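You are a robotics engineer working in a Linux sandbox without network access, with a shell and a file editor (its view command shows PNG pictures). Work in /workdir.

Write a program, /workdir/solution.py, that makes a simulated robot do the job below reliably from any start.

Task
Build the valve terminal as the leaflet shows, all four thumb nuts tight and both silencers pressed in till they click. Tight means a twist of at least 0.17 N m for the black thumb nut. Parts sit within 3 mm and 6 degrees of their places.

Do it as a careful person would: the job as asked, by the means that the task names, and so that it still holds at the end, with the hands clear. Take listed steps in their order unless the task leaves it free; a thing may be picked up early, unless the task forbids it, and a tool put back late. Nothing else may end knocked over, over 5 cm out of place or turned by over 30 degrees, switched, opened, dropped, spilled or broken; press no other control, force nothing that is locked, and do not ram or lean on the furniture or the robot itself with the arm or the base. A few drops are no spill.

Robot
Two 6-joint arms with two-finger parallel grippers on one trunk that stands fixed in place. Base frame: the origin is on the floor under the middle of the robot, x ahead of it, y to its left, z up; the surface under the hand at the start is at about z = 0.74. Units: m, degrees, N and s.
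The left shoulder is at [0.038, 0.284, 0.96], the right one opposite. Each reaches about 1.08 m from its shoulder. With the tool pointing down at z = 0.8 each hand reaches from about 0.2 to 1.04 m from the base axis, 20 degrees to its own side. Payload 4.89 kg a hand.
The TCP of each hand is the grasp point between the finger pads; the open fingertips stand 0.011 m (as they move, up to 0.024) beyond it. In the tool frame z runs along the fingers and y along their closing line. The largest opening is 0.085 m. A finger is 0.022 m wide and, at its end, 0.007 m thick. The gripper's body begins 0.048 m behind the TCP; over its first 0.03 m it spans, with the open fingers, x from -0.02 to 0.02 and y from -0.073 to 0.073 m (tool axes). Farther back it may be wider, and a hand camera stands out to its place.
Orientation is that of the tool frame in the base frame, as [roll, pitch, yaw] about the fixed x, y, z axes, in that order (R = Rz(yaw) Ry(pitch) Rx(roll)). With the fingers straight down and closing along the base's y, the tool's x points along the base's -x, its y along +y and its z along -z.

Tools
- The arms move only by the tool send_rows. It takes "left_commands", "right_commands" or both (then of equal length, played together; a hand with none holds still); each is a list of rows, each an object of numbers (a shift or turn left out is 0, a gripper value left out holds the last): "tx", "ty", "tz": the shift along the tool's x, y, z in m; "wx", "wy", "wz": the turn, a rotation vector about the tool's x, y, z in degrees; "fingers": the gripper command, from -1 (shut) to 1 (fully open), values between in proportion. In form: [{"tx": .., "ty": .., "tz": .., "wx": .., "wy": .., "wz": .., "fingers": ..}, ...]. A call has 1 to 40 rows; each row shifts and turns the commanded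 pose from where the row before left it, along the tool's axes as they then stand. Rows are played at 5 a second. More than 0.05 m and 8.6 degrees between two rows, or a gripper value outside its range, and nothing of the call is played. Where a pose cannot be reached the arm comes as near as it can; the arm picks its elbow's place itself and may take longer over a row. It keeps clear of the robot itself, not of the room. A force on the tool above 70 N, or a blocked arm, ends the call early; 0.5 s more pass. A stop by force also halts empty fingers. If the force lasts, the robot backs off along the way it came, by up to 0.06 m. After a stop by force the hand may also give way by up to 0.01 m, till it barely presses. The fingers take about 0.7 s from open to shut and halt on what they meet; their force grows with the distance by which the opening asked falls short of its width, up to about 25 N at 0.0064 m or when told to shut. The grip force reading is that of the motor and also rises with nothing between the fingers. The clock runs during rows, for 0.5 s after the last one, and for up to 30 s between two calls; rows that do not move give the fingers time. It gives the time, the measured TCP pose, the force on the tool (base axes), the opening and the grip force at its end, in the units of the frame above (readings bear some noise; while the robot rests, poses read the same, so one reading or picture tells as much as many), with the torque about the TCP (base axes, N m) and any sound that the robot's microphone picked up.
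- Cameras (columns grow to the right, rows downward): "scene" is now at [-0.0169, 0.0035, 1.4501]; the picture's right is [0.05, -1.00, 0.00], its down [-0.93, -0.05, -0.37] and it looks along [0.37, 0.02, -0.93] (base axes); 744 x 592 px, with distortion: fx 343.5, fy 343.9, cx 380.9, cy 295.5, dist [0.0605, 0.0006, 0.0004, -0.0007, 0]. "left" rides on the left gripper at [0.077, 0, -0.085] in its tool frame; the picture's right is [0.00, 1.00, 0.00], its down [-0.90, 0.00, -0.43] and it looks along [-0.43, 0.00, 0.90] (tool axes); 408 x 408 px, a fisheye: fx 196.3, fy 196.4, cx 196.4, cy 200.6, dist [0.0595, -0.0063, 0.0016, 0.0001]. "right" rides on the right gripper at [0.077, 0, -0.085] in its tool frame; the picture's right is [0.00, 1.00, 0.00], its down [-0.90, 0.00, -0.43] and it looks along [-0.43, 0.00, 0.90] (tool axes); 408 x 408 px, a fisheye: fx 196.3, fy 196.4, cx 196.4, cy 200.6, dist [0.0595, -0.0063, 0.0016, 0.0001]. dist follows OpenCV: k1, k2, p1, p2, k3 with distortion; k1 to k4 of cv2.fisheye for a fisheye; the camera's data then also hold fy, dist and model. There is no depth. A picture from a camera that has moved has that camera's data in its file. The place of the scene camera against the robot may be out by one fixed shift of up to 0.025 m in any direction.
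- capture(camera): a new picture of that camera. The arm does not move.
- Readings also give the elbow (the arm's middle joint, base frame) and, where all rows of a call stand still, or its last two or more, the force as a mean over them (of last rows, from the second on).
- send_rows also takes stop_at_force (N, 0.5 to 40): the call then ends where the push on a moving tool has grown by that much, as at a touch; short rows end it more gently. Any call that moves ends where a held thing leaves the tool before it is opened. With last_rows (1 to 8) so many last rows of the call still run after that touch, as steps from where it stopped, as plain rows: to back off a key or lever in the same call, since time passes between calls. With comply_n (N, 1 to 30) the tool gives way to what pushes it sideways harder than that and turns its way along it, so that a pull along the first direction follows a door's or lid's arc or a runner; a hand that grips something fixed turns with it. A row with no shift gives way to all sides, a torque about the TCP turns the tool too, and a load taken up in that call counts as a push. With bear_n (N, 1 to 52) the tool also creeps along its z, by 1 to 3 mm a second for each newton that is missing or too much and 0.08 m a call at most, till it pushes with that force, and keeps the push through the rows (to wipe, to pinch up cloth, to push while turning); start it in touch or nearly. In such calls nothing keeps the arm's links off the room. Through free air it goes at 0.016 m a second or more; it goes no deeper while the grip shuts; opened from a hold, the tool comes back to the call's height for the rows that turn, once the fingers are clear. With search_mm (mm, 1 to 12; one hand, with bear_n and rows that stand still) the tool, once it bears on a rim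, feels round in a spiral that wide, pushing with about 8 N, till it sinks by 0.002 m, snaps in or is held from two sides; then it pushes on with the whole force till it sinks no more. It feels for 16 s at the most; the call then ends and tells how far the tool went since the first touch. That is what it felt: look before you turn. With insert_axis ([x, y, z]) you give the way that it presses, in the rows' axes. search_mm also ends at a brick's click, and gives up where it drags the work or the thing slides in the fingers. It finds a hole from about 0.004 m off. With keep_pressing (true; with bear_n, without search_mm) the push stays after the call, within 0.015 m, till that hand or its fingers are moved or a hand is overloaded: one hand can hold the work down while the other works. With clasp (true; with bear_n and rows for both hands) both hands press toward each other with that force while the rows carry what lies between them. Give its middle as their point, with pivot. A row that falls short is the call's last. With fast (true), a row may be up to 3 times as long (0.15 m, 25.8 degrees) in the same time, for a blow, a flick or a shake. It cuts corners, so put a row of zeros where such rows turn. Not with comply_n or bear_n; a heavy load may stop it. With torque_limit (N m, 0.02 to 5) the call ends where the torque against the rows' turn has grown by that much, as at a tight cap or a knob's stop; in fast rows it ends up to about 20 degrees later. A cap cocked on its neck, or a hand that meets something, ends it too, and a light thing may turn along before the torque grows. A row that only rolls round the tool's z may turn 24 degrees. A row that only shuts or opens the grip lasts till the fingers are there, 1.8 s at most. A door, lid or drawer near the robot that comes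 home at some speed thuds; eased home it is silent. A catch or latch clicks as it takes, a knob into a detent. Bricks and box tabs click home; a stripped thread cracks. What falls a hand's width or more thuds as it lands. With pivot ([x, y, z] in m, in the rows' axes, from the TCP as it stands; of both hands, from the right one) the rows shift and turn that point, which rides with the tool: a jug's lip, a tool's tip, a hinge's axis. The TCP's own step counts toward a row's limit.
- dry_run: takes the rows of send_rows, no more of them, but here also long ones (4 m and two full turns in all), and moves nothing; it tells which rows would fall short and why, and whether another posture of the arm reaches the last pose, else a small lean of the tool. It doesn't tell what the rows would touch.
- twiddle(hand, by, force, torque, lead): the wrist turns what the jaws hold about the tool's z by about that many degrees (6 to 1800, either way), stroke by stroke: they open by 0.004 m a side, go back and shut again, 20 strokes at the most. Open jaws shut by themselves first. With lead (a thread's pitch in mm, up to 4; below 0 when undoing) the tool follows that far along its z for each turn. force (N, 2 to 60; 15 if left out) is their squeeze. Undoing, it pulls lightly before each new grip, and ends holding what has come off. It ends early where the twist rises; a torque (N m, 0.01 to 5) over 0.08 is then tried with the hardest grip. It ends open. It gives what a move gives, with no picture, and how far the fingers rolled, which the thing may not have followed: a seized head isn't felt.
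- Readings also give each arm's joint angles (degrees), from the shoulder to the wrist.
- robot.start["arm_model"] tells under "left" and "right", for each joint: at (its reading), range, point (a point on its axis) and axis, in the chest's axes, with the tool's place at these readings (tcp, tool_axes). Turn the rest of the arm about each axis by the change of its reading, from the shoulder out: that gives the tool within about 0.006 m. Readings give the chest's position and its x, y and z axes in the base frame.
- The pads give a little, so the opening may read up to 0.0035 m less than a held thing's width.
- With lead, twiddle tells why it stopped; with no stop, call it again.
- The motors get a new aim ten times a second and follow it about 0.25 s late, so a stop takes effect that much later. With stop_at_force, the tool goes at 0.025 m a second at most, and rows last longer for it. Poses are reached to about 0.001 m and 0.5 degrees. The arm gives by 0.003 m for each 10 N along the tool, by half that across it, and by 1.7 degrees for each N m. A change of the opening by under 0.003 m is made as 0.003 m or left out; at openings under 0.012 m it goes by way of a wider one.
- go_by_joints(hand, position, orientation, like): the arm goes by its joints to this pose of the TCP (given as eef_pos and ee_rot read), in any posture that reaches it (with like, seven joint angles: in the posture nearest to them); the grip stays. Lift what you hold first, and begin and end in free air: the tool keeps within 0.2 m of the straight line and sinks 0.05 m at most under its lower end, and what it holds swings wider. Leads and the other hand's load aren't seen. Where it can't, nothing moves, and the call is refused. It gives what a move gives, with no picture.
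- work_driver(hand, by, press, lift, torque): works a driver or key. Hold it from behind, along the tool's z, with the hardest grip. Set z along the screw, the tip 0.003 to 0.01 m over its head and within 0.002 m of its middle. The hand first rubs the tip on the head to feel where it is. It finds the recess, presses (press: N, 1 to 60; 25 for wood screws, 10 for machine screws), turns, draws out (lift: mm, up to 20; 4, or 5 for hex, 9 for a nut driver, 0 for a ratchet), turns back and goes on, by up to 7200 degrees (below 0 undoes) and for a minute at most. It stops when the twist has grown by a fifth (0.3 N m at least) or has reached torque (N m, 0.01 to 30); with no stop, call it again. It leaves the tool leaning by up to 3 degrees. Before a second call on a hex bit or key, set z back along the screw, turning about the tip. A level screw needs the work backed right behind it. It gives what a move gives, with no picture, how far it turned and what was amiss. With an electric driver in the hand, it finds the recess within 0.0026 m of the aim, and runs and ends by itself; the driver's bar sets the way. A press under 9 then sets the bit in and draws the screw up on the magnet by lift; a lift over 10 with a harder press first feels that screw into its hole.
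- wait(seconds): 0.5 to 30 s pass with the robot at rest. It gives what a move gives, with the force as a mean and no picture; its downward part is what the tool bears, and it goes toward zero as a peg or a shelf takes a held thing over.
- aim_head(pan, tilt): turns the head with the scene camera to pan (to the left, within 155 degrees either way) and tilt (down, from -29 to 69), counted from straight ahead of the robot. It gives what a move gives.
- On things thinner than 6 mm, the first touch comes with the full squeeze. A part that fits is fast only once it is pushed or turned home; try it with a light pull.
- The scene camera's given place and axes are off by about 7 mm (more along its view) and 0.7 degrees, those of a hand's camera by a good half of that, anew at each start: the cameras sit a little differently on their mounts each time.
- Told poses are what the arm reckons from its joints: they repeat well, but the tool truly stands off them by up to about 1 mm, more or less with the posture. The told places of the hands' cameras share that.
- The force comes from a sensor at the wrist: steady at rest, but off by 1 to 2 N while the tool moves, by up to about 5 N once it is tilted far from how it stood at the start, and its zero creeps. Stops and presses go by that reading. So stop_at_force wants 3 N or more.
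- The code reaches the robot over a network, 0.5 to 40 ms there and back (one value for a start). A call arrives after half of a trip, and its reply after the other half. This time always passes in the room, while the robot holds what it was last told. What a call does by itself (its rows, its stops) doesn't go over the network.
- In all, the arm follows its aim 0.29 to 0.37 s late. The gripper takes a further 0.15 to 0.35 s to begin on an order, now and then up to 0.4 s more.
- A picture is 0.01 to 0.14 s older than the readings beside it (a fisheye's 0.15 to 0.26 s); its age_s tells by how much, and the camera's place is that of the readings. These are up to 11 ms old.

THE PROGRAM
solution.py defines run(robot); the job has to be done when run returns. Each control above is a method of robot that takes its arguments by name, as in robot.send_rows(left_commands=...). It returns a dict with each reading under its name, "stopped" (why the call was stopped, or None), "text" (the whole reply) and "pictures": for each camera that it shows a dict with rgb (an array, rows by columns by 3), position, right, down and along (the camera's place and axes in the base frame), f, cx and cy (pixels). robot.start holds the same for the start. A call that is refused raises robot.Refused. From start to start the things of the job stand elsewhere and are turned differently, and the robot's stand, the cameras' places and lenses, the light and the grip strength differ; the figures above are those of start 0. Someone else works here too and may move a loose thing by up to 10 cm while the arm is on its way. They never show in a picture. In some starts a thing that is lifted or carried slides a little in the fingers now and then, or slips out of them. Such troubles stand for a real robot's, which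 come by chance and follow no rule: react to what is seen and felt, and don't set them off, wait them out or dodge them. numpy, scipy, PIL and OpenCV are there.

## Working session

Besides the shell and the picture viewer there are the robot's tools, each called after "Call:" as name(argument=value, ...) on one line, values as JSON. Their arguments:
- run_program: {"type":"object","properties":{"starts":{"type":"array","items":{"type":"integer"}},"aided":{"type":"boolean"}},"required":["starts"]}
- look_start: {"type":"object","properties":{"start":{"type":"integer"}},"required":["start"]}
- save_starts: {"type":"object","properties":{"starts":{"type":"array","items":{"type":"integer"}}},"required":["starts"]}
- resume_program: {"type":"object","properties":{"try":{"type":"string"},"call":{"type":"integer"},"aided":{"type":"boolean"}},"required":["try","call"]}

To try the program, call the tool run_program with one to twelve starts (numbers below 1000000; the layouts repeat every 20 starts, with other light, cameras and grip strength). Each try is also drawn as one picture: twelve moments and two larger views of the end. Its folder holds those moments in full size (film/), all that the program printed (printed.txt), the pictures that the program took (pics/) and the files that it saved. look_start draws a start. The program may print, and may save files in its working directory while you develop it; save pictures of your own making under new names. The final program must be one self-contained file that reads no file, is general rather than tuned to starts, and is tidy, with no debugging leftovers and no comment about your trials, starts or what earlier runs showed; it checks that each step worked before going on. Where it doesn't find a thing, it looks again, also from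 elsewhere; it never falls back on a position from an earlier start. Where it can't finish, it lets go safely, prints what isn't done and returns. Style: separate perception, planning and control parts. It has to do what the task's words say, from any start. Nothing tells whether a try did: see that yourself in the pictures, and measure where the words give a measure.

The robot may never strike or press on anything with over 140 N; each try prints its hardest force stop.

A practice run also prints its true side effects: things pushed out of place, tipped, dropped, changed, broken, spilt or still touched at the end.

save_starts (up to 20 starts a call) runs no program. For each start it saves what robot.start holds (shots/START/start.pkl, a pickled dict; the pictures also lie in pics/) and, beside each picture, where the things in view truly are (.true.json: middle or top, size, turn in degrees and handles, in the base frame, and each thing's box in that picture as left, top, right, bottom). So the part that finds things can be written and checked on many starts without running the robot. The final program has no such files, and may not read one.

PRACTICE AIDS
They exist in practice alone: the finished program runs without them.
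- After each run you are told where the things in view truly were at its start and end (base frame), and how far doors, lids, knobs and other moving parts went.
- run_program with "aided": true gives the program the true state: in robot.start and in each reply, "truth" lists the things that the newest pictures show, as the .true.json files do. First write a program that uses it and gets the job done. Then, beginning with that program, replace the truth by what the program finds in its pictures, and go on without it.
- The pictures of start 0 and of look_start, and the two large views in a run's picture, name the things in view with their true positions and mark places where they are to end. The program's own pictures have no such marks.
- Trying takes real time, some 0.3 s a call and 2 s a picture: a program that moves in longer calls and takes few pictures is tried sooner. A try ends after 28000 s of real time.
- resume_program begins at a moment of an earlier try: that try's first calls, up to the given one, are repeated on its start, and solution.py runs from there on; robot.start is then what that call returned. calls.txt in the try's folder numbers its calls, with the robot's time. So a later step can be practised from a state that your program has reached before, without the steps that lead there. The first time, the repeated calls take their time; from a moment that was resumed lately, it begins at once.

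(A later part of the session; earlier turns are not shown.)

```bash
cd /workdir/dev; cat src/k_arm.py src/l_space.py; cat ex7.py; cat fake.py
```

```text
class Arm:
    """Kinematics of one arm in its elbow-up posture."""

    def __init__(self, model, chest):
        points, axes = np.array(model["point"]) + chest, np.array(model["axis"])
        self.side = -axes[0][2]
        self.base = points[0]
        self.range = np.delete(np.array(model["range"]), 2, axis=0)
        across = axes[1]
        in_plane = lambda v: np.linalg.norm(np.cross(v, across))
        self.upper = in_plane(points[3] - points[1])
        self.fore = in_plane(points[4] - points[3])
        tcp, along = np.array(model["tcp"]) + chest, np.array(model["tool_axes"])[2]
        self.tool = (tcp - points[5]) @ along
        wrist = tcp - self.tool * along
        self.link = (wrist - points[5]) @ axes[5] * self.side
        self.offset = (wrist - self.base) @ across

    def allows(self, joints):
        """Whether the joints keep clear of their ends, and the elbow is neither straight nor folded."""
        return np.all((joints > self.range[:, 0] + 5) & (joints < self.range[:, 1] - 5)) and 14 < joints[2] < 152

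    def solve(self, tool):
        """Joint angles and the chain of joint centres for a tool pose; None if out of reach."""
        along = tool[:3, 2]
        wrist = tool[:3, 3] - self.tool * along
        reach = wrist - self.base
        radius = np.hypot(*reach[:2])
        if radius < abs(self.offset) + 0.02:
            return None
        pan = np.arctan2(reach[1], reach[0]) - np.arcsin(self.offset / radius)
        out, across = np.array([np.cos(pan), np.sin(pan), 0]), np.array([-np.sin(pan), np.cos(pan), 0])
        link = unit(np.cross(along, across))
        target = reach - self.link * link
        r, h = target @ out, target[2]
        bend = (r * r + h * h - self.upper ** 2 - self.fore ** 2) / (2 * self.upper * self.fore)
        if abs(bend) > 1:
            return None
        elbow = np.arccos(bend)
        lift = np.arctan2(r, h) - np.arctan2(self.fore * np.sin(elbow), self.upper + self.fore * bend)
        pitch = np.arctan2(-link[2], link @ out)
        roll = np.arctan2(tool[:3, 1] @ link, -tool[:3, 0] @ link)
        joints = np.degrees([-self.side * pan, lift, elbow, lift + elbow - pitch,
                             np.arccos(-self.side * (along @ across)), -self.side * roll])
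        shoulder = self.base + self.offset * across
        knee = self.upper * (np.sin(lift) * out + np.cos(lift) * Z)
        chain = np.array([shoulder, shoulder + knee, self.base + knee,
                          self.base + r * out + h * Z, self.base + target, wrist])
        return joints, chain

def glide(arm, start, goal, step=0.04, turn=8.0):
    """Poses in small steps from start to goal, rolling the way that the last joint allows."""
    def coordinates(tool):
        lean = swing(-Z, tool[:3, 2])
        yaw = heading((spin(-lean) @ tool[:3, :3] @ FINGERS_DOWN)[:, 0])
        solution = arm.solve(tool)
        if solution:
            rolled = arm.side * (solution[0][5] - solution[0][0])
            yaw = rolled + wrap(yaw - rolled)
        return np.r_[tool[:3, 3], lean, yaw]

    first = coordinates(start)
    change = coordinates(goal) - first
    count = int(np.ceil(max(np.linalg.norm(change[:3]) / step, np.linalg.norm(change[3:]) / turn, 0.5)))
    return [pose(c[:3], spin(c[3:6]) @ spin(Z * c[6]) @ FINGERS_DOWN)
            for c in first + change * np.arange(1, count + 1)[:, None] / count]


def raised(tool, height):
    """The pose moved up to that height, if it is lower."""
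    return shifted(tool, Z * max(0, height - tool[2, 3]))


class Space:
    """Where a hand can go among the obstacles, with its opening and with its load (in the tool frame)."""

    ARM_RADIUS = 0.06
    TRAVEL_ROOM = 0.02

    def __init__(self, arm, obstacles, width, load=None):
        self.arm, self.obstacles, self.load = arm, obstacles, load
        self.hand = hand_shape(round(width / MM))

    def room(self, tool, limit=0.01):
        """The smallest gap to an obstacle, at most limit; negative also where the arm does not reach."""
        solution = self.arm.solve(tool)
        if not solution or not self.arm.allows(solution[0]):
            return -1.0
        chain = solution[1][2:]
        links = np.vstack([np.linspace(a, b, 5) for a, b in zip(chain, chain[1:])])
        moving = [Body(self.hand, tool)] + ([Body(self.load.shape, tool @ self.load.pose)] if self.load else [])
        for obstacle in self.obstacles:
            near = obstacle.shape.distance(carry(inverse(obstacle.pose), links), limit + self.ARM_RADIUS)
            limit = min(limit, near - self.ARM_RADIUS, *(body.distance(obstacle, limit) for body in moving))
            if limit < -0.005:
                break
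        return limit

    def passes(self, start, goal, room):
        """Whether the straight way keeps that much room, and the roll goes without a jump."""
        poses = [start] + glide(self.arm, start, goal, step=0.02)
        if any(self.room(tool, room + MM) < room for tool in poses[1:]):
            return False
        rolls = [solution[0][5] for solution in map(self.arm.solve, poses) if solution]
        return np.all(abs(np.diff(rolls)) < 90)

    def route(self, start, goal):
        """The corners of a way up, across and down from start to goal; None if there is none."""
        leaving, arriving = (np.clip(self.room(end), 0, 0.01) - 0.003 for end in (start, goal))
        far = np.linalg.norm(goal[:2, 3] - start[:2, 3]) > 0.2
        lowest = max(min(start[2, 3], goal[2, 3]), TABLE_HEIGHT + 0.15 * far)
        for height in lowest + np.array([0, 0.02, 0.045, 0.08, 0.13, 0.2, 0.28]):
            up, over = raised(start, height), raised(goal, height)
            if not (self.passes(start, up, leaving) and self.passes(over, goal, arriving)):
                continue
            midway = glide(self.arm, up, over)
            midway = midway[len(midway) // 2]
            outward = unit((midway[:3, 3] - self.arm.base) * (1, 1, 0))
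            for detour in (0, -0.08, 0.1, -0.16, 0.2):
                across = [up, shifted(midway, outward * detour), over] if detour else [up, over]
                if all(self.passes(a, b, self.TRAVEL_ROOM) for a, b in zip(across, across[1:])):
                    return across + [goal]
        return None

    def viewpoints(self, start, target, distance, merit):
        """Free tool poses whose camera has the target in clear view, the best first.

        merit rates a tool pose and the direction from the target to the camera."""
        options = []
        for yaw, lean, aside, farther in itertools.product(
                range(0, 360, 30), (0, 14, -14, 28, -28, -42), (0, 0.5, -0.5), (1, 1.25, 1.6)):
            tool = pointing_down((0, 0, 0), yaw, lean)
            sight = (tool @ CAMERA_MOUNT)[:3, :3] @ unit(np.array([aside, -0.42, 1]))
            tool[:3, 3] = target - sight * distance * farther - carry(tool, CAMERA_MOUNT[:3, 3])
            effort = gap(start, tool)[1] / 600 + abs(lean) / 200 + (farther - 1)
            options.append((effort - merit(tool, -sight), tool))
        for _, tool in sorted(options, key=lambda option: option[0]):
            if self.room(tool, 0.03) > self.TRAVEL_ROOM + 0.003:
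                yield tool


import pickle, time
def rows_of(a,poses):
    rows=[]
    for T in poses:
        d=inverse(a)@T; a=T; rows.append(dict(zip(('tx','ty','tz','wx','wy','wz'),map(float,np.r_[d[:3,3],spin_of(d[:3,:3])]))))
    return rows
def run(robot):
    np.set_printoptions(precision=4,suppress=True,linewidth=200)
    now=dict(robot.start); shots=[]; t0=time.time()
    arms={h:Arm(now['arm_model'][h],np.array(now['chest position'])) for h in HANDS}
    tool=lambda h: pose(now[h+'_eef_pos'],Rotation.from_euler('xyz',now[h+'_ee_rot'],degrees=True).as_matrix())
    def play(h,corners,fingers=None):
        a=tool(h); poses=[]
        for c in corners:
            b=poses[-1] if poses else a
            if gap(b,c)[0]>1e-4 or gap(b,c)[1]>0.1: poses+=glide(arms[h],b,c)+[c]
        rows=rows_of(a,poses+[corners[-1]])
        if fingers is not None: rows[0]['fingers']=2*fingers/0.085-1
        for i in range(0,len(rows),40):
            r=robot.send_rows(**{h+'_commands':rows[i:i+40]}); now.update(r)
            if r['stopped']: print('STOP',r['stopped'])
        e=gap(tool(h),corners[-1])
        if e[0]>0.0015 or e[1]>1: print('off',h,e,now[h+'_joint angles'],r['text'].split('\n')[-1][:300])
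    def snap(cam,tag):
        r=robot.capture(camera=cam); d=dict(r['pictures'][cam]); d.update(tag=tag,cam=cam,truth=r.get('truth'),read={k:v for k,v in now.items() if k not in('pictures','truth','arm_model')})
        shots.append(d); return d
    park={h:pointing_down((0.33,0.72*s,1.2)) for h,s in zip(HANDS,(1,-1))}
    for h in HANDS: play(h,[raised(tool(h),1.15),park[h]])
    now.update(robot.aim_head(pan=0,tilt=52))
    snap('scene','scene'); T=robot.start['truth']; get=lambda n:[t for t in T if t['name']==n]
    frame=lambda t,z: pose((*t['centre'][:2],z),spin(Z*t['yaw']))
    M=frame(get('valve manifold')[0],0.79); B=frame(get('valve terminal board')[0],0.752)
    lf=get('valve terminal leaflet'); print('leaflet',lf)
    L=frame(lf[0],0.74) if lf else shifted(B,np.array([0.29,0,-0.012]))
    parts=[t for t in T if 'terminal' not in t['name'] and 'manifold' not in t['name'] and any(k in t['name'] for k in('valve','coil','plate','nut','silencer')) and 'mini' not in t['name']]
    print(len(parts),[t['name'] for t in T if t not in parts])
    obst=[Body(TABLE,shifted(B,-Z*0.012)),Body(MAT,B),Body(MANIFOLD,M),Body(LEAFLET,L)]+([] if lf else [Body(LEAFLET,shifted(L,Y*d)) for d in (-0.13,0.13)])+[Body(Shape(box(*[(-500*s,500*s) for s in t['size'][:2]],(0,1000*(t['foot_top_z'][1]-0.74)))),frame(t,0.74)) for t in parts]
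    def visit(h,target,dist,merit,tag,w=0.085):
        sp=Space(arms[h],obst,w)
        for V in itertools.islice(sp.viewpoints(tool(h),target,dist,merit),6):
            r=sp.route(tool(h),V)
            if r: play(h,r,w); snap(h,tag); return V
        print('no view',h,tag)
    for h,s in zip(HANDS,(1,-1)):
        a=arms[h]; c=carry(M,(-0.026,0,0))
        if h=='left':
            for G in (pointing_down((0.5,0.3,0.9)),pointing_down((0.2,0.3,0.8)),pointing_down((1.2,0.3,0.8))):
                r=robot.dry_run(left_commands=rows_of(tool(h),[raised(G,1.1),G])); print({k:v for k,v in r.items() if k!='truth'})
        for yaw in (-100,-10,80):
            visit(h,c,0.17,lambda V,d: d[2]-gap(V,pointing_down((0,0,0),yaw*a.side))[1]/60,'man')
        visit(h,c,0.2,lambda V,d: -angle_between(d,unit(np.array([-0.6,0,1])))/30,'man')
        if h=='left': visit(h,carry(L,(0,-0.03,0.13)),0.3,lambda V,d: -angle_between(d,unit(np.array([-1,0,0.6])))/30,'leaf')
        for u,v in ((0,-0.1),(0.21,-0.1),(0.42,-0.1),(0.42,0.12),(0.21,0.12),(0,0.12))[(h=='right'):6-(h=='right')]:
            visit(h,carry(B,(-s*u,v,0)),0.27,lambda V,d: -angle_between(d,Z)/30-gap(V,pointing_down((0,0,0)))[1]/100,'sweep')
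        for i,t in enumerate(parts):
            p=np.array(t['centre']); r=np.linalg.norm((p-a.base)[:2]); own=p[1]*s>0
            near=np.linalg.norm((p-arms['left' if p[1]>0 else 'right'].base)[:2])<0.3
            if own==near: continue
            seen=[]
            for k in range(2):
                V=visit(h,p,0.17,lambda V,d: (min(50,min(angle_between(d,e) for e in seen))/40 if seen else 0)-abs(angle_between(d,Z)-25)/40,f'look {i}')
                if V is not None: seen.append(unit(carry(V,CAMERA_MOUNT[:3,3])-p))
            sp=Space(a,obst,0.046); yaws=sorted((t['yaw']+90,t['yaw']-90),key=lambda y:gap(tool(h),pointing_down(p,y))[1])
            for V in (pointing_down((*p[:2],t['foot_top_z'][1]+0.05),y) for y in yaws):
                r=sp.room(V,0.03)>0.02 and sp.route(tool(h),V)
                if r: play(h,r,0.046); snap(h,f'hover {i}'); break
        play(h,Space(a,obst,0.085).route(tool(h),park[h]))
    pickle.dump(dict(shots=shots,parts=parts,truth=T),open('data.pkl','wb')); print('real',time.time()-t0,'cpu',time.process_time(),'t',now['t'])
# kinematic stand-in for quick checks of planning code
import pickle,json,numpy as np,sys,os
from scipy.spatial.transform import Rotation as R
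class Fake:
    class Refused(Exception): pass
    def __init__(s,n):
        s.start=pickle.load(open(f'/workdir/shots/{n}/start.pkl','rb')); T=json.load(open(f'/workdir/shots/{n}/pics/000_scene.true.json'))
        s.T=T if isinstance(T,list) else T.get('things',T); s.now={k:v for k,v in s.start.items() if k!='pictures'}; s.now['stopped']=None; s.n=0; s.start['truth']=s.T
    def send_rows(s,**a):
        for h in('left','right'):
            for r in a.get(h+'_commands',[]):
                t=np.array([r.get(k,0) for k in('tx','ty','tz')]); w=np.array([r.get(k,0) for k in('wx','wy','wz')]); assert np.linalg.norm(t)<=0.05 and np.linalg.norm(w)<=8.6,(t,w)
                Q=R.from_euler('xyz',s.now[h+'_ee_rot'],degrees=True); s.now[h+'_eef_pos']=s.now[h+'_eef_pos']+Q.apply(t); s.now[h+'_ee_rot']=(Q*R.from_rotvec(w,degrees=True)).as_euler('xyz',degrees=True); s.now['t']+=0.2
        s.now['t']+=0.5; return dict(s.now)
    def aim_head(s,**a): return dict(s.now)
    def dry_run(s,**a): return {}
    def capture(s,camera): s.n+=1; return dict(pictures={camera:{}},truth=s.T)
if __name__=='__main__':
    sys.path.insert(0,'/workdir'); os.chdir('/workdir/tmp'); import solution
    for n in map(int,sys.argv[1:]): f=Fake(n); solution.run(f); print(n,'pictures',f.n)
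```

```bash
cd /workdir/dev; cat ex8.py; cat per0.py; cat cam.py viz.py; cat t3.py t4.py
```

```text
import pickle, time
def rows_of(a,poses):
    rows=[]
    for T in poses:
        d=inverse(a)@T; a=T; rows.append(dict(zip(('tx','ty','tz','wx','wy','wz'),map(float,np.r_[d[:3,3],spin_of(d[:3,:3])]))))
    return rows
def run(robot):
    np.set_printoptions(precision=4,suppress=True,linewidth=200)
    now=dict(robot.start); shots=[]; t0=time.time()
    arms={h:Arm(now['arm_model'][h],np.array(now['chest position'])) for h in HANDS}
    tool=lambda h: pose(now[h+'_eef_pos'],Rotation.from_euler('xyz',now[h+'_ee_rot'],degrees=True).as_matrix())
    def play(h,corners,fingers=None):
        a=tool(h); poses=[]
        for c in corners:
            b=poses[-1] if poses else a
            if gap(b,c)[0]>1e-4 or gap(b,c)[1]>0.1: poses+=glide(arms[h],b,c)+[c]
        rows=rows_of(a,poses+[corners[-1]])
        if fingers is not None: rows[0]['fingers']=2*fingers/0.085-1
        for i in range(0,len(rows),40):
            r=robot.send_rows(**{h+'_commands':rows[i:i+40]}); now.update(r)
            if r['stopped']: print('STOP',r['stopped'])
        e=gap(tool(h),corners[-1])
        if e[0]>0.0015 or e[1]>1: print('off',h,e,now[h+'_joint angles'],r['text'].split('\n')[-1][:300])
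    def snap(cam,tag):
        r=robot.capture(camera=cam); d=dict(r['pictures'][cam]); d.update(tag=tag,cam=cam,truth=r.get('truth'),read={k:v for k,v in now.items() if k not in('pictures','truth','arm_model')})
        shots.append(d); return d
    park={h:pointing_down((0.38,0.36*s,1.42)) for h,s in zip(HANDS,(1,-1))}
    for h in HANDS: play(h,[raised(tool(h),1.15),park[h]]); print(now[h+'_joint angles'])
    now.update(robot.aim_head(pan=0,tilt=55)); snap('scene','scene')
    h='left'; a=arms[h]; play(h,[pointing_down((0.5,0.1,1.0))]); out=[]; rng=np.random.default_rng(0)
    while len(out)<500:
        p=np.array([rng.uniform(0.18,0.42),rng.uniform(-0.55,0.6),rng.uniform(0.77,0.95)])
        G=pointing_down(p,rng.uniform(0,360),rng.choice([0,0,0,rng.uniform(-35,60)]))
        j=a.solve(G)
        if not j or not np.all((j[0]>a.range[:,0]+2)&(j[0]<a.range[:,1]-1)): continue
        via=G.copy(); via[:2,3]=(0.55,p[1]*0.5); 
        P=glide(a,tool(h),via,0.1,30)+[G]
        r=robot.dry_run(left_commands=rows_of(tool(h),P)); out.append((G,len(P),r['text']))
    pickle.dump(dict(out=out,shots=shots,park=park),open('data.pkl','wb')); print('real',time.time()-t0)
import numpy as np, cv2, pickle
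from scipy.spatial.transform import Rotation as Rot
from scipy.optimize import least_squares
def rv(v): return Rot.from_rotvec(v).as_matrix()
def Rz(a): return Rot.from_euler('z', a, degrees=True).as_matrix()
class Cam:
    def __init__(s,d,delta=None):
        s.d=d; s.rgb=d['rgb']
        R=np.stack([d['right'],d['down'],d['along']],1); u,_,vt=np.linalg.svd(R); s.R0=u@vt; s.p0=np.array(d['position'])
        s.set(np.zeros(6) if delta is None else delta)
    def set(s,dl):
        s.p=s.p0+s.R0@dl[:3]; s.R=s.R0@rv(dl[3:]); return s
    def proj(s,P):
        q=(np.asarray(P)-s.p)@s.R; d=s.d; k=d['dist']
        if d['model']=='fisheye':
            r=np.hypot(q[...,0],q[...,1])+1e-12; th=np.arctan2(r,q[...,2])
            td=th*(1+k[0]*th**2+k[1]*th**4+k[2]*th**6+k[3]*th**8)
            return np.stack([d['f']*td*q[...,0]/r+d['cx'],d['fy']*td*q[...,1]/r+d['cy']],-1)
        x=q[...,0]/q[...,2]; y=q[...,1]/q[...,2]; r2=x*x+y*y; g=1+k[0]*r2+k[1]*r2**2+k[4]*r2**3
        return np.stack([d['f']*(x*g+2*k[2]*x*y+k[3]*(r2+2*x*x))+d['cx'],d['fy']*(y*g+k[2]*(r2+2*y*y)+2*k[3]*x*y)+d['cy']],-1)
    def ortho(s,origin,U,V,nu,nv,res):
        a,b=np.meshgrid((np.arange(nu)-(nu-1)/2)*res,(np.arange(nv)-(nv-1)/2)*res)
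        P=np.asarray(origin)+a[...,None]*np.asarray(U)+b[...,None]*np.asarray(V)
        uv=s.proj(P).astype('f4')
        return cv2.remap(s.rgb,uv[...,0],uv[...,1],cv2.INTER_CUBIC)
def dots(c,M,R,model):
    out=[]
    for i,m in enumerate(model):
        P=M+R@m
        res=0.00025; n=41
        cen=P
        for it in range(2):
            g=c.ortho(cen,R[:,0],R[:,1],n,n,res).mean(2)
            gs=cv2.GaussianBlur(g,(0,0),6); y,x=np.unravel_index(gs.argmin(),gs.shape)
            cen=cen+R[:,0]*(x-20)*res+R[:,1]*(y-20)*res
        n=45
        g=c.ortho(cen,R[:,0],R[:,1],n,n,res).mean(2)
        yy,xx=np.mgrid[:n,:n]-22; rr=np.hypot(xx,yy)
        bg=np.median(g[(rr>19)&(rr<22)]); fg=np.median(g[rr<8])
        if np.percentile(g[(rr>19)&(rr<22)],5)<0.6*bg or fg>=0.7*bg: continue
        w=np.clip((bg-g)/(bg-fg),0,1)*(rr<20); w=np.clip((w-0.2)/0.6,0,1)
        cen=cen+R[:,0]*(w*xx).sum()/w.sum()*res+R[:,1]*(w*yy).sum()/w.sum()*res
        out.append((i,c.proj(cen),np.sqrt(w.sum()/np.pi)*res))
    return out
def model(px,py): return np.array([[-0.104+px*i,py*j-0.003,0] for i in range(4) for j in (-1,0,1)])
def calib(C,M,yaw,free=True):
    x=np.r_[np.zeros(6),M,yaw,0.052,0.012,0,0]
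    for it in range(3):
        R=Rz(x[9]); obs=[]
        for c in C:
            c.set(x[:6]); obs.append(dots(c,x[6:9],R,model(x[10],x[11])))
        def res(x):
            R=rv([x[12],x[13],0])@Rz(x[9]); m=model(x[10],x[11]) if free else model(0.052,0.012); r=[]
            for c,o in zip(C,obs):
                c.set(x[:6]); 
                if o: r.append((c.proj(x[6:9]+m[[i for i,_,_ in o]]@R.T)-np.array([u for _,u,_ in o])).ravel())
            r=np.concatenate(r); r=r/(1+(r/0.5)**2)**0.25
            return np.r_[r,x[:3]*1/0.004,x[3:6]*1/0.007,x[12:14]*1/0.002,(x[10:12]-[0.052,0.012])*(100 if free else 1e6)]
        s=least_squares(res,x,x_scale='jac'); x=s.x
    r=res(x)
    print('delta mm',x[:3]*1e3,'deg',np.degrees(x[3:6]),'M',x[6:10],'pitch',x[10:12],'tilt',np.degrees(x[12:]),'rms',np.sqrt(np.mean(r**2)),np.median(abs(r)),'rad',np.median([q for o in obs for _,_,q in o]))
    k=0
    for c,o in []:
        e=r[k:k+2*len(o)].reshape(-1,2); k+=2*len(o); print('  ',len(o),np.round(np.median(e,0),2),np.round(e.std(0),2))
    return x
from scipy.spatial import ConvexHull
class Solid:
    def __init__(s, lo, hi, paint, smooth=False, flat=False):
        # prism between two polygons (counter-clockwise seen from hi)
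        lo,hi=np.array(lo,float),np.array(hi,float); n=len(lo)
        s.V=np.vstack([lo,hi]); s.paint=paint; c=s.V.mean(0)
        def nrm(a,b,d):
            v=np.cross(b-a,d-a); v/=np.linalg.norm(v); return v if v@(a-c)>0 else -v
        N=[nrm(lo[i],lo[(i+1)%n],hi[i]) for i in range(n)]+[nrm(*lo[:3]),nrm(*hi[:3])]
        s.N=np.array(N); s.d=(s.V@s.N.T).max(0)
        s.E=[(hi[i],hi[(i+1)%n],N[i],N[n+1],False) for i in range(n)]
        if flat: s.E=[(a,b,nb,nb,False) for a,b,na,nb,_ in s.E]
        else:
            s.E+=[(lo[i],lo[(i+1)%n],N[i],N[n],False) for i in range(n)]+[(lo[i],hi[i],N[i-1],N[i],smooth) for i in range(n)]
    def hit(s,o,D):
        den=D@s.N.T; num=s.d-o@s.N.T
        t=num/np.where(abs(den)<1e-12,1e-12,den)
        t0=np.where(den<0,t,-np.inf).max(-1); t1=np.where(den>=0,t,np.inf).min(-1)
        return np.where((t0<t1)&(t0>0),t0,np.inf)
def box(x0,x1,y0,y1,z0,z1,paint,**k):
    q=[(x0,y0),(x1,y0),(x1,y1),(x0,y1)]
    return Solid([(*p,z0) for p in q],[(*p,z1) for p in q],paint,**k)
def cyl(x,y,r,z0,z1,paint,r1=None,n=32,**k):
    a=np.arange(n)*2*np.pi/n; u=np.c_[np.cos(a),np.sin(a)]; r1=r1 or r
    return Solid(np.c_[u*r+[x,y],np.full(n,z0)],np.c_[u*r1+[x,y],np.full(n,z1)],paint,smooth=True,**k)
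def samples(solids,counts=None):
    P,T,A,B,S,I,cn=[],[],[],[],[],[],[]; k=0
    for i,s in enumerate(solids):
        for a,b,na,nb,sm in s.E:
            L=np.linalg.norm(b-a); n=counts[k] if counts else max(1,int(L/1.0)); cn.append(n); k+=1
            f=(np.arange(n)+.5)/n
            P.append(a+f[:,None]*(b-a)); T+=[(b-a)/L]*n; A+=[na]*n; B+=[nb]*n; S+=[sm]*n; I+=[i]*n
    return np.vstack(P),np.array(T),np.array(A),np.array(B),np.array(S),np.array(I),cn
def visible(solids,sm,o):
    P,T,A,B,S,I,_=sm; D=P-o; fa=(A*D).sum(1)<0; fb=(B*D).sum(1)<0
    v=np.where(S,fa^fb,fa|fb)
    for i,s in enumerate(solids):
        v&=(I==i)|(s.hit(o,D)>0.997)
    return v
def edges(c,uv,nr,w):
    t=np.arange(-w-1,w+1.01,0.25); q=(uv[:,None]+t[None,:,None]*nr[:,None]).astype('f4')
    tg=np.c_[-nr[:,1],nr[:,0]].astype('f4')
    pr=sum(cv2.remap(c.rgb.astype('f4'),q[...,0]+k*tg[:,:1],q[...,1]+k*tg[:,1:],cv2.INTER_CUBIC) for k in (-1,0,1))/3
    g=np.linalg.norm(pr[:,8:]-pr[:,:-8],axis=2); t=t[4:-4]
    k=(g*np.exp(-0.5*(t/(w))**2))[:,1:-1].argmax(1)+1; i=np.arange(len(k))
    a,b,d=g[i,k-1],g[i,k],g[i,k+1]; den=a-2*b+d
    off=np.clip(np.where(den<-1e-6,0.5*(a-d)/np.minimum(den,-1e-6),0),-2,2)
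    return t[k]+0.25*off, b*(den<0)*(abs(off)<1.5)
def fit(C,build,dims,free,p,R,sig=(1,1,1,1,1,1),ws=(3,3,2,2,1.5,1.5,1.2),pv=0.3):
    dims=dict(dims); cn=None; V=np.zeros((len(C),2))
    for w in ws:
        sol=build(**dims); sm=samples(sol); cn=sm[6]
        dP=[]
        for f in free:
            d2=dict(dims); d2[f]+=0.01; dP.append((samples(build(**d2),cn)[0]-sm[0])/0.01)
        J=[];r=[];W=[]
        for ci,c in enumerate(C):
            v=visible(sol,sm,R.T@(c.p-p)*1000); X=sm[0][v]@R.T/1000
            uv=c.proj(p+X); tg=c.proj(p+X+sm[1][v]@R.T*1e-4)-uv; tg/=np.linalg.norm(tg,axis=1)[:,None]; nr=np.c_[-tg[:,1],tg[:,0]]
            G=np.stack([((c.proj(p+X+e*1e-5)-uv)*nr).sum(1)/1e-2 for e in np.eye(3)],1)  # px per mm
            e,g=edges(c,uv+V[ci],nr,w)
            jv=np.zeros((len(e),2*len(C))); jv[:,2*ci:2*ci+2]=nr
            J.append(np.c_[G,np.cross(X*1000,G)*np.pi/180,np.array([((d[v]@R.T)*G).sum(1) for d in dP]).T.reshape(len(e),-1),jv]); r.append(e); W.append(np.clip((g-8)/25,0,1))
        J=np.vstack(J); r=np.concatenate(r); W0=np.concatenate(W); x=np.zeros(J.shape[1])
        L=np.r_[1/np.array(sig)**2,np.full(len(free),0.3),np.full(2*len(C),1/pv**2)]
        for it in range(5):
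            W=W0/(1+((r-J@x)/(0.25*w))**2)
            x=np.linalg.solve(J.T@(J*W[:,None])+np.diag(L),J.T@(W*r)-L*np.r_[np.zeros(6+len(free)),V.ravel()])
        p=p+x[:3]/1000; R=rv(np.radians(x[3:6]))@R
        for f,d in zip(free,x[6:]): dims[f]+=d
        V+=x[6+len(free):].reshape(-1,2)
    print('p',np.round(p,4),'rpy',np.round(Rot.from_matrix(R).as_euler('xyz',degrees=True),1),{k:round(float(v),2) for k,v in dims.items()},'mad',round(np.median(abs(r[W0>.5])),2),np.round(V.ravel(),1))
    return dims,p,R,V
def overlay(c,sol,p,R,V=(0,0),k=5,half=55,cen=None):
    sm=samples(sol); v=visible(sol,sm,R.T@(c.p-p)*1000); uv=c.proj(p+sm[0][v]@R.T/1000)+V
    u0=np.round(c.proj(p if cen is None else cen)).astype(int)-half
    im=cv2.warpAffine(c.rgb,np.array([[k,0,-u0[0]*k],[0,k,-u0[1]*k]],float),(2*half*k,2*half*k),flags=cv2.INTER_CUBIC)
    im=(255*(im/255)**0.7).astype('u1')
    for q in np.round((uv-u0)*k).astype(int): cv2.circle(im,tuple(map(int,q)),0,(255,255,0),-1)
    return im[::-1,::-1]

a_=np.radians(25.5); MR=np.array([[0,1,0],[-np.cos(a_),0,-np.sin(a_)],[-np.sin(a_),0,np.cos(a_)]]).T; MP=np.array([0.077,0,-0.0843])
def viaT(s):
    s=dict(s); r=s['read']; h=s['cam']; R=Rot.from_euler('xyz',r[h+'_ee_rot'],degrees=True).as_matrix()
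    s['position']=r[h+'_eef_pos']+R@MP; s['right'],s['down'],s['along']=(R@MR).T; return s
def m_valve(): return [box(-13,13,-45,45,0,30,1),box(-12,12,-44,8,30,44,1),cyl(0,24,3.2,30,30.01,2,flat=True),box(-11,11,-21.5,-5.5,44,44.01,3,flat=True)]
def m_plate(): return [box(-13,13,-45,45,0,16,1),cyl(0,24,3.2,16,16.01,2,flat=True),cyl(0,-30,3.2,16,16.01,2,flat=True)]
def m_coil(): return [box(-14,14,-16,16,0,30,1),box(-11,11,16,30,5,25,1),cyl(0,0,3.2,30,30.01,2,flat=True)]
def m_nut(): return [cyl(0,0,12.5,5,15,1),cyl(0,0,3.2,15,15.01,2,flat=True)]
def m_sil(): return [cyl(0,0,4,0,16,1),cyl(0,0,9,16,52,1),cyl(0,0,9,52,55,1,r1=7)]
def calibrate(g,h,M,yaw):
    c=M+Rz(yaw)@[-0.026,0,0]; C=[]
    for z,y in ((0.90,-110),(0.90,-20),(0.96,70)):
        h.move(pointing_down(c*[1,1,0]+[0,0,z],y*h.arm.side)); C.append(Cam(viaT(g.snap(h.name,'man'))))
    C.append(Cam(viaT(h.look(c,0.22,0,-20,'man'))))
    x=calib(C,M+Rz(yaw)@[0,-0.001,0],yaw,False); R=Rz(x[9])
    h.delta=x[:6]; h.M=pose(x[6:9]+R@[0,0.001,0],R)
def fetch(g,h,model,P,G,w,flat=True):
    hov=shifted(P@G,Z*0.07)
    h.move(shifted(h.aim,Z*max(0,0.94-h.aim[2,3])),rest=0); h.move(shifted(hov,Z*(0.94-hov[2,3])),rest=0,fingers=2*(w+0.02)/0.085-1); h.move(hov); h.aim=h.tool
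    c=Cam(viaT(g.snap(h.name,'hover')),h.delta)
    _,p,R,_=fit([c],model,{},[],P[:3,3],P[:3,:3],sig=(3,3,.01,.01,.01,3),pv=0.001); P=pose(p,R)
    h.move(P@G); h.show('at')
    c=Cam(viaT(g.snap(h.name,'at')),h.delta)
    _,p,R,_=fit([c],model,{},[],P[:3,3],P[:3,:3],sig=(3,3,.01,.01,.01,3),pv=0.001,ws=(2,2,1.5)); P=pose(p,R)
    G=inverse(P)@h.tool
    h.grip(0); h.show('shut'); g.snap(h.name,'shut')
    h.move(shifted(h.aim,Z*(0.95-h.aim[2,3]))); h.show('up'); g.snap(h.name,'up')
    return G
import numpy as np, cv2, pickle
from scipy.spatial.transform import Rotation as Rot
from scipy.optimize import least_squares
def rv(v): return Rot.from_rotvec(v).as_matrix()
def Rz(a): return Rot.from_euler('z', a, degrees=True).as_matrix()
class Cam:
    def __init__(s,d,delta=None):
        s.d=d; s.rgb=d['rgb']
        R=np.stack([d['right'],d['down'],d['along']],1); u,_,vt=np.linalg.svd(R); s.R0=u@vt; s.p0=np.array(d['position'])
        s.set(np.zeros(6) if delta is None else delta)
    def set(s,dl):
        s.p=s.p0+s.R0@dl[:3]; s.R=s.R0@rv(dl[3:]); return s
    def proj(s,P):
        q=(np.asarray(P)-s.p)@s.R; d=s.d; k=d['dist']
        if d['model']=='fisheye':
            r=np.hypot(q[...,0],q[...,1])+1e-12; th=np.arctan2(r,q[...,2])
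            td=th*(1+k[0]*th**2+k[1]*th**4+k[2]*th**6+k[3]*th**8)
            return np.stack([d['f']*td*q[...,0]/r+d['cx'],d['fy']*td*q[...,1]/r+d['cy']],-1)
        x=q[...,0]/q[...,2]; y=q[...,1]/q[...,2]; r2=x*x+y*y; g=1+k[0]*r2+k[1]*r2**2+k[4]*r2**3
        return np.stack([d['f']*(x*g+2*k[2]*x*y+k[3]*(r2+2*x*x))+d['cx'],d['fy']*(y*g+k[2]*(r2+2*y*y)+2*k[3]*x*y)+d['cy']],-1)
    def ortho(s,origin,U,V,nu,nv,res):
        a,b=np.meshgrid((np.arange(nu)-(nu-1)/2)*res,(np.arange(nv)-(nv-1)/2)*res)
        P=np.asarray(origin)+a[...,None]*np.asarray(U)+b[...,None]*np.asarray(V)
        uv=s.proj(P).astype('f4')
        return cv2.remap(s.rgb,uv[...,0],uv[...,1],cv2.INTER_CUBIC)
import numpy as np, cv2, pickle
from PIL import Image
def undist(d, size=700, f=500, R=None):
    # perspective view, rolled 180 deg so that up is up
    u,v=np.meshgrid(np.arange(size)-size/2,np.arange(size)-size/2)
    ray=np.stack([-u,-v,np.full_like(u,f)],-1).astype(float)
    r=np.hypot(ray[...,0],ray[...,1])+1e-9; th=np.arctan2(r,ray[...,2]); k=d['dist']
    td=th*(1+k[0]*th**2+k[1]*th**4+k[2]*th**6+k[3]*th**8)
    mx=d['f']*td*ray[...,0]/r+d['cx']; my=d['fy']*td*ray[...,1]/r+d['cy']
    return cv2.remap(d['rgb'],mx.astype('f4'),my.astype('f4'),cv2.INTER_CUBIC)
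def grid(ims, n, path):
    ims=list(ims)
    h=max(i.shape[0] for i in ims); w=max(i.shape[1] for i in ims)
    ims=[np.pad(i if i.ndim==3 else np.dstack([i]*3),((0,h-i.shape[0]),(0,w-i.shape[1]),(0,0))) for i in ims]
    while len(ims)%n: ims.append(np.zeros_like(ims[0]))
    Image.fromarray(np.vstack([np.hstack(ims[i:i+n]) for i in range(0,len(ims),n)]).astype('u1')).save(path)
for m in ('a_geom','b_shapes','c_things'): exec(open(f'src/{m}.py').read())
import pickle
from viz import *
from cam import Cam
a_=np.radians(25.5); MR=np.array([[0,1,0],[-np.cos(a_),0,-np.sin(a_)],[-np.sin(a_),0,np.cos(a_)]]).T; MP=np.array([0.077,0,-0.0843])
def tool(r,h): return pose(r[h+'_eef_pos'],Rotation.from_euler('xyz',r[h+'_ee_rot'],degrees=True).as_matrix())
S5=pickle.load(open('../runs/005_start5/shots.pkl','rb')); S7=pickle.load(open('../runs/007_start5/shots.pkl','rb'))
out=[]
for s in (S5[14],S5[18],S5[20],S5[21],S5[23],S5[26]):
    c=Cam(s,np.array([-0.6e-3,2.4e-3,0.8e-3,0,0,0]) if s['cam']=='left' else pickle.load(open('cal5r.pkl','rb'))[:6]); k=1.6 if s['cam']=='right' else 3.2
    T=tool(s['read'],'right'); w=s['read']['right_width']; sh=hand_shape(round(w*1000))
    im=cv2.resize((255*(s['rgb']/255)**0.5).astype('u1'),None,fx=k,fy=k,interpolation=cv2.INTER_CUBIC)
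    eye=carry(inverse(T),c.p)
    for so in sh.solids[:-1] if s['cam']=='right' else sh.solids:
        P=so.points; f=np.sum(so.faces*(P-eye),2)<0; v=np.where(so.smooth,f[0]^f[1],f[0]|f[1])
        for o in sh.solids[:-1]:
            if o is not so: v&=~o.blocks(eye,P)
        for q in (c.proj(carry(T,P[v]))+0.5)*k-0.5: cv2.circle(im,tuple(int(round(x)) for x in q),0,(255,255,0),-1)
    out.append(im[::-1,::-1] if k<2 else im[::-1,::-1][260:260+653,320:320+653]); print(w)
grid(out,3,'../tmp/hand.png')
for m in ('a_geom','b_shapes','c_things','k_arm'): exec(open(f'src/{m}.py').read())
import pickle,re,collections
D=pickle.load(open('../runs/011_start12/data.pkl','rb')); st=pickle.load(open('../shots/12/start.pkl','rb'))
a,b=(Arm(st['arm_model'][h],np.array(st['chest position'])) for h in HANDS)
im=np.full((500,1300,3),255,'u1'); C=collections.Counter(); rows=[]
for G,n,t in D['out']:
    m=re.search(r'\(row (\d+): ([^;]*);',t); why='ok' if 'every row' in t else m.group(2) if int(m.group(1))==n else 'early '+m.group(2)
    C[why]+=1; col={'ok':(0,170,0)}.get(why,(255,0,0) if 'other' in why else (0,0,255) if 'body' in why else (0,0,0))
    j,ch=a.solve(G); rows.append((why,G,j,ch))
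    p=G[:3,3]; q=(int(650-p[1]*1000),int(550-p[0]*1000)); cv2.circle(im,q,4,col,-1); cam=carry(G,(0.03,0,0)); cv2.line(im,q,(int(650-cam[1]*1000),int(550-cam[0]*1000)),col)
    if G[2,2]>-0.99: cv2.circle(im,q,7,col,1)
for y in (.42,-.42): cv2.circle(im,(int(650-y*1000),490),75,(0,0,0))
print(C); cv2.imwrite('../tmp/a.png',im[:,:,::-1])
for why,G,j,ch in sorted(rows,key=lambda r:r[0]):
    if 'body' not in why and 'other' not in why and why!='ok': print(why,np.round(G[:3,3],2),np.round(j))
print('ok elbow',sorted(round(r[2][2]) for r in rows if r[0]=='ok')[-12:])
print('body',[(round(r[2][2]),round(r[2][3])) for r in sorted(rows,key=lambda r:r[2][2]) if 'body' in r[0]][:40])
cv2.imwrite('../tmp/b.png',D['shots'][0]['rgb'][:,:,::-1])
```

```bash
cd /workdir; head -c 6000 tmp/truth_all.txt; echo; cat shots/0/pics/000_scene.true.json | head -c 3000
```

```text
--- 0
   valve manifold [0.374, 0.023, 0.806] [0.29, 0.132, 0.109] -37.0 0 [0.752, 0.861] 
   blue valve [0.351, 0.46, 0.753] [0.026, 0.09, 0.044] 27.0 90 [0.74, 0.766] 
   solenoid coil [0.294, 0.363, 0.767] [0.028, 0.046, 0.03] -72.0 0 [0.752, 0.782] 
   green valve [0.424, 0.233, 0.774] [0.026, 0.09, 0.044] -21.0 0 [0.752, 0.796] 
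   solenoid coil [0.351, 0.307, 0.767] [0.028, 0.046, 0.03] -71.0 0 [0.752, 0.782] 
   orange valve [0.518, 0.449, 0.77] [0.026, 0.09, 0.044] -41.0 12 [0.74, 0.801] 
   solenoid coil [0.339, 0.258, 0.767] [0.028, 0.046, 0.03] 92.0 0 [0.752, 0.782] 
   red blanking plate [0.391, -0.342, 0.76] [0.026, 0.09, 0.016] -95.0 0 [0.752, 0.768] 
   black thumb nut [0.284, -0.185, 0.759] [0.025, 0.025, 0.015] -81.0 0 [0.752, 0.767] 
   black thumb nut [0.237, -0.151, 0.759] [0.025, 0.025, 0.015] -178.0 0 [0.752, 0.767] 
   black thumb nut [0.244, -0.265, 0.759] [0.025, 0.025, 0.015] 146.0 0 [0.752, 0.767] 
   black thumb nut [0.482, -0.229, 0.759] [0.025, 0.025, 0.015] -90.0 0 [0.752, 0.767] 
   white silencer [0.552, -0.222, 0.767] [0.018, 0.018, 0.055] 72.0 0 [0.74, 0.795] 
   white silencer [0.288, -0.343, 0.779] [0.018, 0.018, 0.055] -33.0 0 [0.752, 0.807] 
   valve terminal leaflet [0.738, -0.016, 0.873] [0.42, 0.193, 0.265] -90.0 0 [0.74, 1.005] 
   valve terminal board [0.383, 0.03, 0.755] [0.8, 0.32, 0.03] -90.0 0 [0.74, 0.77] 
--- 1
   valve manifold [0.52, 0.049, 0.806] [0.29, 0.132, 0.109] 96.0 0 [0.752, 0.861] 
   blue valve [0.656, 0.231, 0.774] [0.026, 0.09, 0.044] 141.0 0 [0.752, 0.796] 
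   solenoid coil [0.522, 0.401, 0.767] [0.028, 0.046, 0.03] -25.0 0 [0.752, 0.782] 
   green valve [0.671, -0.032, 0.774] [0.026, 0.09, 0.044] 60.0 0 [0.752, 0.796] 
   solenoid coil [0.615, 0.39, 0.767] [0.028, 0.046, 0.03] -120.0 0 [0.752, 0.782] 
   orange valve [0.63, 0.479, 0.772] [0.026, 0.09, 0.044] -10.0 13 [0.74, 0.803] 
   solenoid coil [0.396, 0.191, 0.767] [0.028, 0.046, 0.03] 28.0 0 [0.752, 0.782] 
   red blanking plate [0.664, -0.321, 0.76] [0.026, 0.09, 0.016] -12.0 0 [0.752, 0.768] 
   black thumb nut [0.559, -0.26, 0.759] [0.025, 0.025, 0.015] -105.0 0 [0.752, 0.767] 
   black thumb nut [0.396, -0.032, 0.759] [0.025, 0.025, 0.015] -149.0 0 [0.752, 0.767] 
   black thumb nut [0.59, -0.192, 0.759] [0.025, 0.025, 0.015] -157.0 0 [0.752, 0.767] 
   black thumb nut [0.438, -0.258, 0.759] [0.025, 0.025, 0.015] 144.0 0 [0.752, 0.767] 
   white silencer [0.465, -0.201, 0.779] [0.018, 0.018, 0.055] 4.0 0 [0.752, 0.807] 
   white silencer [0.687, 0.046, 0.779] [0.018, 0.018, 0.055] -78.0 0 [0.752, 0.807] 
   valve terminal leaflet [0.83, 0.185, 0.873] [0.42, 0.193, 0.265] -91.0 0 [0.74, 1.005] 
   valve terminal board [0.542, 0.063, 0.755] [0.8, 0.32, 0.03] -88.0 0 [0.74, 0.77] 
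--- 2
   valve manifold [0.437, -0.139, 0.806] [0.29, 0.132, 0.109] -89.0 0 [0.752, 0.861] 
   blue valve [0.451, 0.136, 0.774] [0.026, 0.09, 0.044] -84.0 0 [0.752, 0.796] 
   solenoid coil [0.242, -0.149, 0.767] [0.028, 0.046, 0.03] -135.0 0 [0.752, 0.782] 
   green valve [0.333, 0.192, 0.774] [0.026, 0.09, 0.044] -87.0 0 [0.752, 0.796] 
   solenoid coil [0.242, 0.152, 0.767] [0.028, 0.046, 0.03] -39.0 0 [0.752, 0.782] 
   orange valve [0.472, 0.243, 0.774] [0.026, 0.09, 0.044] -22.0 0 [0.752, 0.796] 
   solenoid coil [0.54, 0.186, 0.767] [0.028, 0.046, 0.03] -97.0 0 [0.752, 0.782] 
   red blanking plate [0.416, -0.371, 0.76] [0.026, 0.09, 0.016] -46.0 0 [0.752, 0.768] 
   black thumb nut [0.244, -0.068, 0.759] [0.025, 0.025, 0.015] -5.0 0 [0.752, 0.767] 
   black thumb nut [0.311, -0.167, 0.759] [0.025, 0.025, 0.015] 163.0 0 [0.752, 0.767] 
   black thumb nut [0.539, -0.281, 0.759] [0.025, 0.025, 0.015] 76.0 0 [0.752, 0.767] 
   black thumb nut [0.259, -0.239, 0.759] [0.025, 0.025, 0.015] 80.0 0 [0.752, 0.767] 
   white silencer [0.53, -0.157, 0.779] [0.018, 0.018, 0.055] -50.0 0 [0.752, 0.807] 
   white silencer [0.488, -0.546, 0.767] [0.018, 0.018, 0.055] -143.0 0 [0.74, 0.795] 
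   valve terminal leaflet [0.672, -0.185, 0.873] [0.42, 0.193, 0.265] -91.0 0 [0.74, 1.005] 
   valve terminal board [0.387, -0.141, 0.755] [0.8, 0.32, 0.03] -89.0 0 [0.74, 0.77] 
--- 3
   valve manifold [0.583, 0.08, 0.806] [0.29, 0.132, 0.109] -90.0 0 [0.752, 0.861] 
   blue valve [0.634, 0.297, 0.774] [0.026, 0.09, 0.044] 95.0 0 [0.752, 0.796] 
   solenoid coil [0.592, 0.347, 0.767] [0.028, 0.046, 0.03] 80.0 0 [0.752, 0.782] 
   green valve [0.409, 0.226, 0.774] [0.026, 0.09, 0.044] -141.0 0 [0.752, 0.796] 
   solenoid coil [0.487, 0.235, 0.767] [0.028, 0.046, 0.03] -177.0 0 [0.752, 0.782] 
   orange valve [0.461, 0.31, 0.774] [0.026, 0.09, 0.044] -100.0 0 [0.752, 0.796] 
   solenoid coil [0.435, 0.117, 0.767] [0.028, 0.046, 0.03] 107.0 0 [0.752, 0.782] 
   red blanking plate [0.393, -0.116, 0.76] [0.026, 0.09, 0.016] -26.0 0 [0.752, 0.768] 
   black thumb nut [0.451, -0.33, 0.752] [0.025, 0.025, 0.015] 111.0 55 [0.735, 0.769] 
   black thumb nut [0.632, -0.279, 0.759] [0.025, 0.025, 0.015] 34.0 0 [0.752, 0.767] 
   black thumb nut [0.544, -0.132, 0.759] [0.025, 0.025, 0.015] 15.0 0 [0.752, 0.767] 
   black thumb nut [0.487, 0.019, 0.759] [0.025, 0.025, 0.015] 36.0 0 [0.752, 0.767] 
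   white silencer [0.688, -0.165, 0.779] [0.018, 0.018, 0.055] -88.0 0 [0.752, 0.807] 
   white silencer [0.406, -0.015, 0.779] [0.018, 0.018, 0.055] 77.0 0 [0.752, 0.807] 
   valve terminal board [0.533, 0.08, 0.755] [0.8, 0.32, 0.03] -90.0 0 [0.74, 0.77] 
   valve terminal leaflet [0.864, 0.011, 0.873] [0.42, 0.193, 0.265] -83.0 0 [0.74, 1.005] 
--- 4
   valve manifold [0.583, 0.08, 0.806] [0.29, 0.132, 0.109] -90.0 0 [0.752, 0.861] 
   blue valve [0.473, 0.285, 0.774] [0.026, 0.09, 0.044] 71.0 0 [0.752, 0.796] 
   solenoid coil [0.482, 0.503, 0.754] [0.028, 0.046, 0.03] -38.0 90 [0.74, 0.768] 
   green valve [0.465, 0.069, 0.774] [0.026, 0.09, 0.044] 178.0 0 [0.752, 0.796] 
   solenoid coil [0.723, 0.241, 0.754] [0.028, 0.046, 0.03] -87.0 90 [0.74, 0.768] 
   orange valve [0.661, 0.465, 0.774] [0.026, 0.09, 0.044] -69.0 0 [0.7
{"time_s": 0.0, "things": [{"name": "valve manifold", "centre": [0.374, 0.023, 0.806], "size": [0.29, 0.132, 0.109], "yaw": -37.0, "tilt": 0, "foot_top_z": [0.752, 0.861], "box": [316, 189, 443, 309]}, {"name": "blue valve", "centre": [0.351, 0.46, 0.753], "size": [0.026, 0.09, 0.044], "yaw": 27.0, "tilt": 90, "foot_top_z": [0.74, 0.766], "box": [173, 225, 205, 266]}, {"name": "solenoid coil", "centre": [0.294, 0.363, 0.767], "size": [0.028, 0.046, 0.03], "yaw": -72.0, "tilt": 0, "foot_top_z": [0.752, 0.782], "box": [212, 255, 233, 281]}, {"name": "green valve", "centre": [0.424, 0.233, 0.774], "size": [0.026, 0.09, 0.044], "yaw": -21.0, "tilt": 0, "foot_top_z": [0.752, 0.796], "box": [271, 205, 314, 234]}, {"name": "solenoid coil", "centre": [0.351, 0.307, 0.767], "size": [0.028, 0.046, 0.03], "yaw": -71.0, "tilt": 0, "foot_top_z": [0.752, 0.782], "box": [244, 234, 264, 259]}, {"name": "orange valve", "centre": [0.518, 0.449, 0.77], "size": [0.026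, 0.09, 0.044], "yaw": -41.0, "tilt": 12, "foot_top_z": [0.74, 0.801], "box": [190, 167, 226, 200]}, {"name": "solenoid coil", "centre": [0.339, 0.258, 0.767], "size": [0.028, 0.046, 0.03], "yaw": 92.0, "tilt": 0, "foot_top_z": [0.752, 0.782], "box": [266, 239, 284, 263]}, {"name": "red blanking plate", "centre": [0.391, -0.342, 0.76], "size": [0.026, 0.09, 0.016], "yaw": -95.0, "tilt": 0, "foot_top_z": [0.752, 0.768], "box": [536, 226, 553, 266]}, {"name": "black thumb nut", "centre": [0.284, -0.185, 0.759], "size": [0.025, 0.025, 0.015], "yaw": -81.0, "tilt": 0, "foot_top_z": [0.752, 0.767], "box": [469, 278, 483, 292]}, {"name": "black thumb nut", "centre": [0.237, -0.151, 0.759], "size": [0.025, 0.025, 0.015], "yaw": -178.0, "tilt": 0, "foot_top_z": [0.752, 0.767], "box": [454, 298, 468, 311]}, {"name": "black thumb nut", "centre": [0.244, -0.265, 0.759], "size": [0.025, 0.025, 0.015], "yaw": 146.0, "tilt": 0, "foot_top_z": [0.752, 0.767], "box": [509, 298, 523, 310]}, {"name": "black thumb nut", "centre": [0.482, -0.229, 0.759], "size": [0.025, 0.025, 0.015], "yaw": -90.0, "tilt": 0, "foot_top_z": [0.752, 0.767], "box": [485, 203, 497, 215]}, {"name": "white silencer", "centre": [0.552, -0.222, 0.767], "size": [0.018, 0.018, 0.055], "yaw": 72.0, "tilt": 0, "foot_top_z": [0.74, 0.795], "box": [482, 173, 494, 191]}, {"name": "white silencer", "centre": [0.288, -0.343, 0.779], "size": [0.018, 0.018, 0.055], "yaw": -33.0, "tilt": 0, "foot_top_z": [0.752, 0.807], "box": [547, 274, 565, 290]}, {"name": "valve terminal leaflet", "centre": [0.738, -0.016, 0.873], "size": [0.42, 0.193, 0.265], "yaw": -90.0, "tilt": 0, "foot_top_z": [0.74, 1.005], "box": [308, -6, 519, 163]}, {"name": "valve terminal board", "centre": [0.383, 0.03, 0.755], "size": [0.8, 0.32, 0.03], "yaw": -90.0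, "tilt": 0, "foot_top_z": [0.74, 0.77], "box": [186, 179, 567, 319]}]}
```

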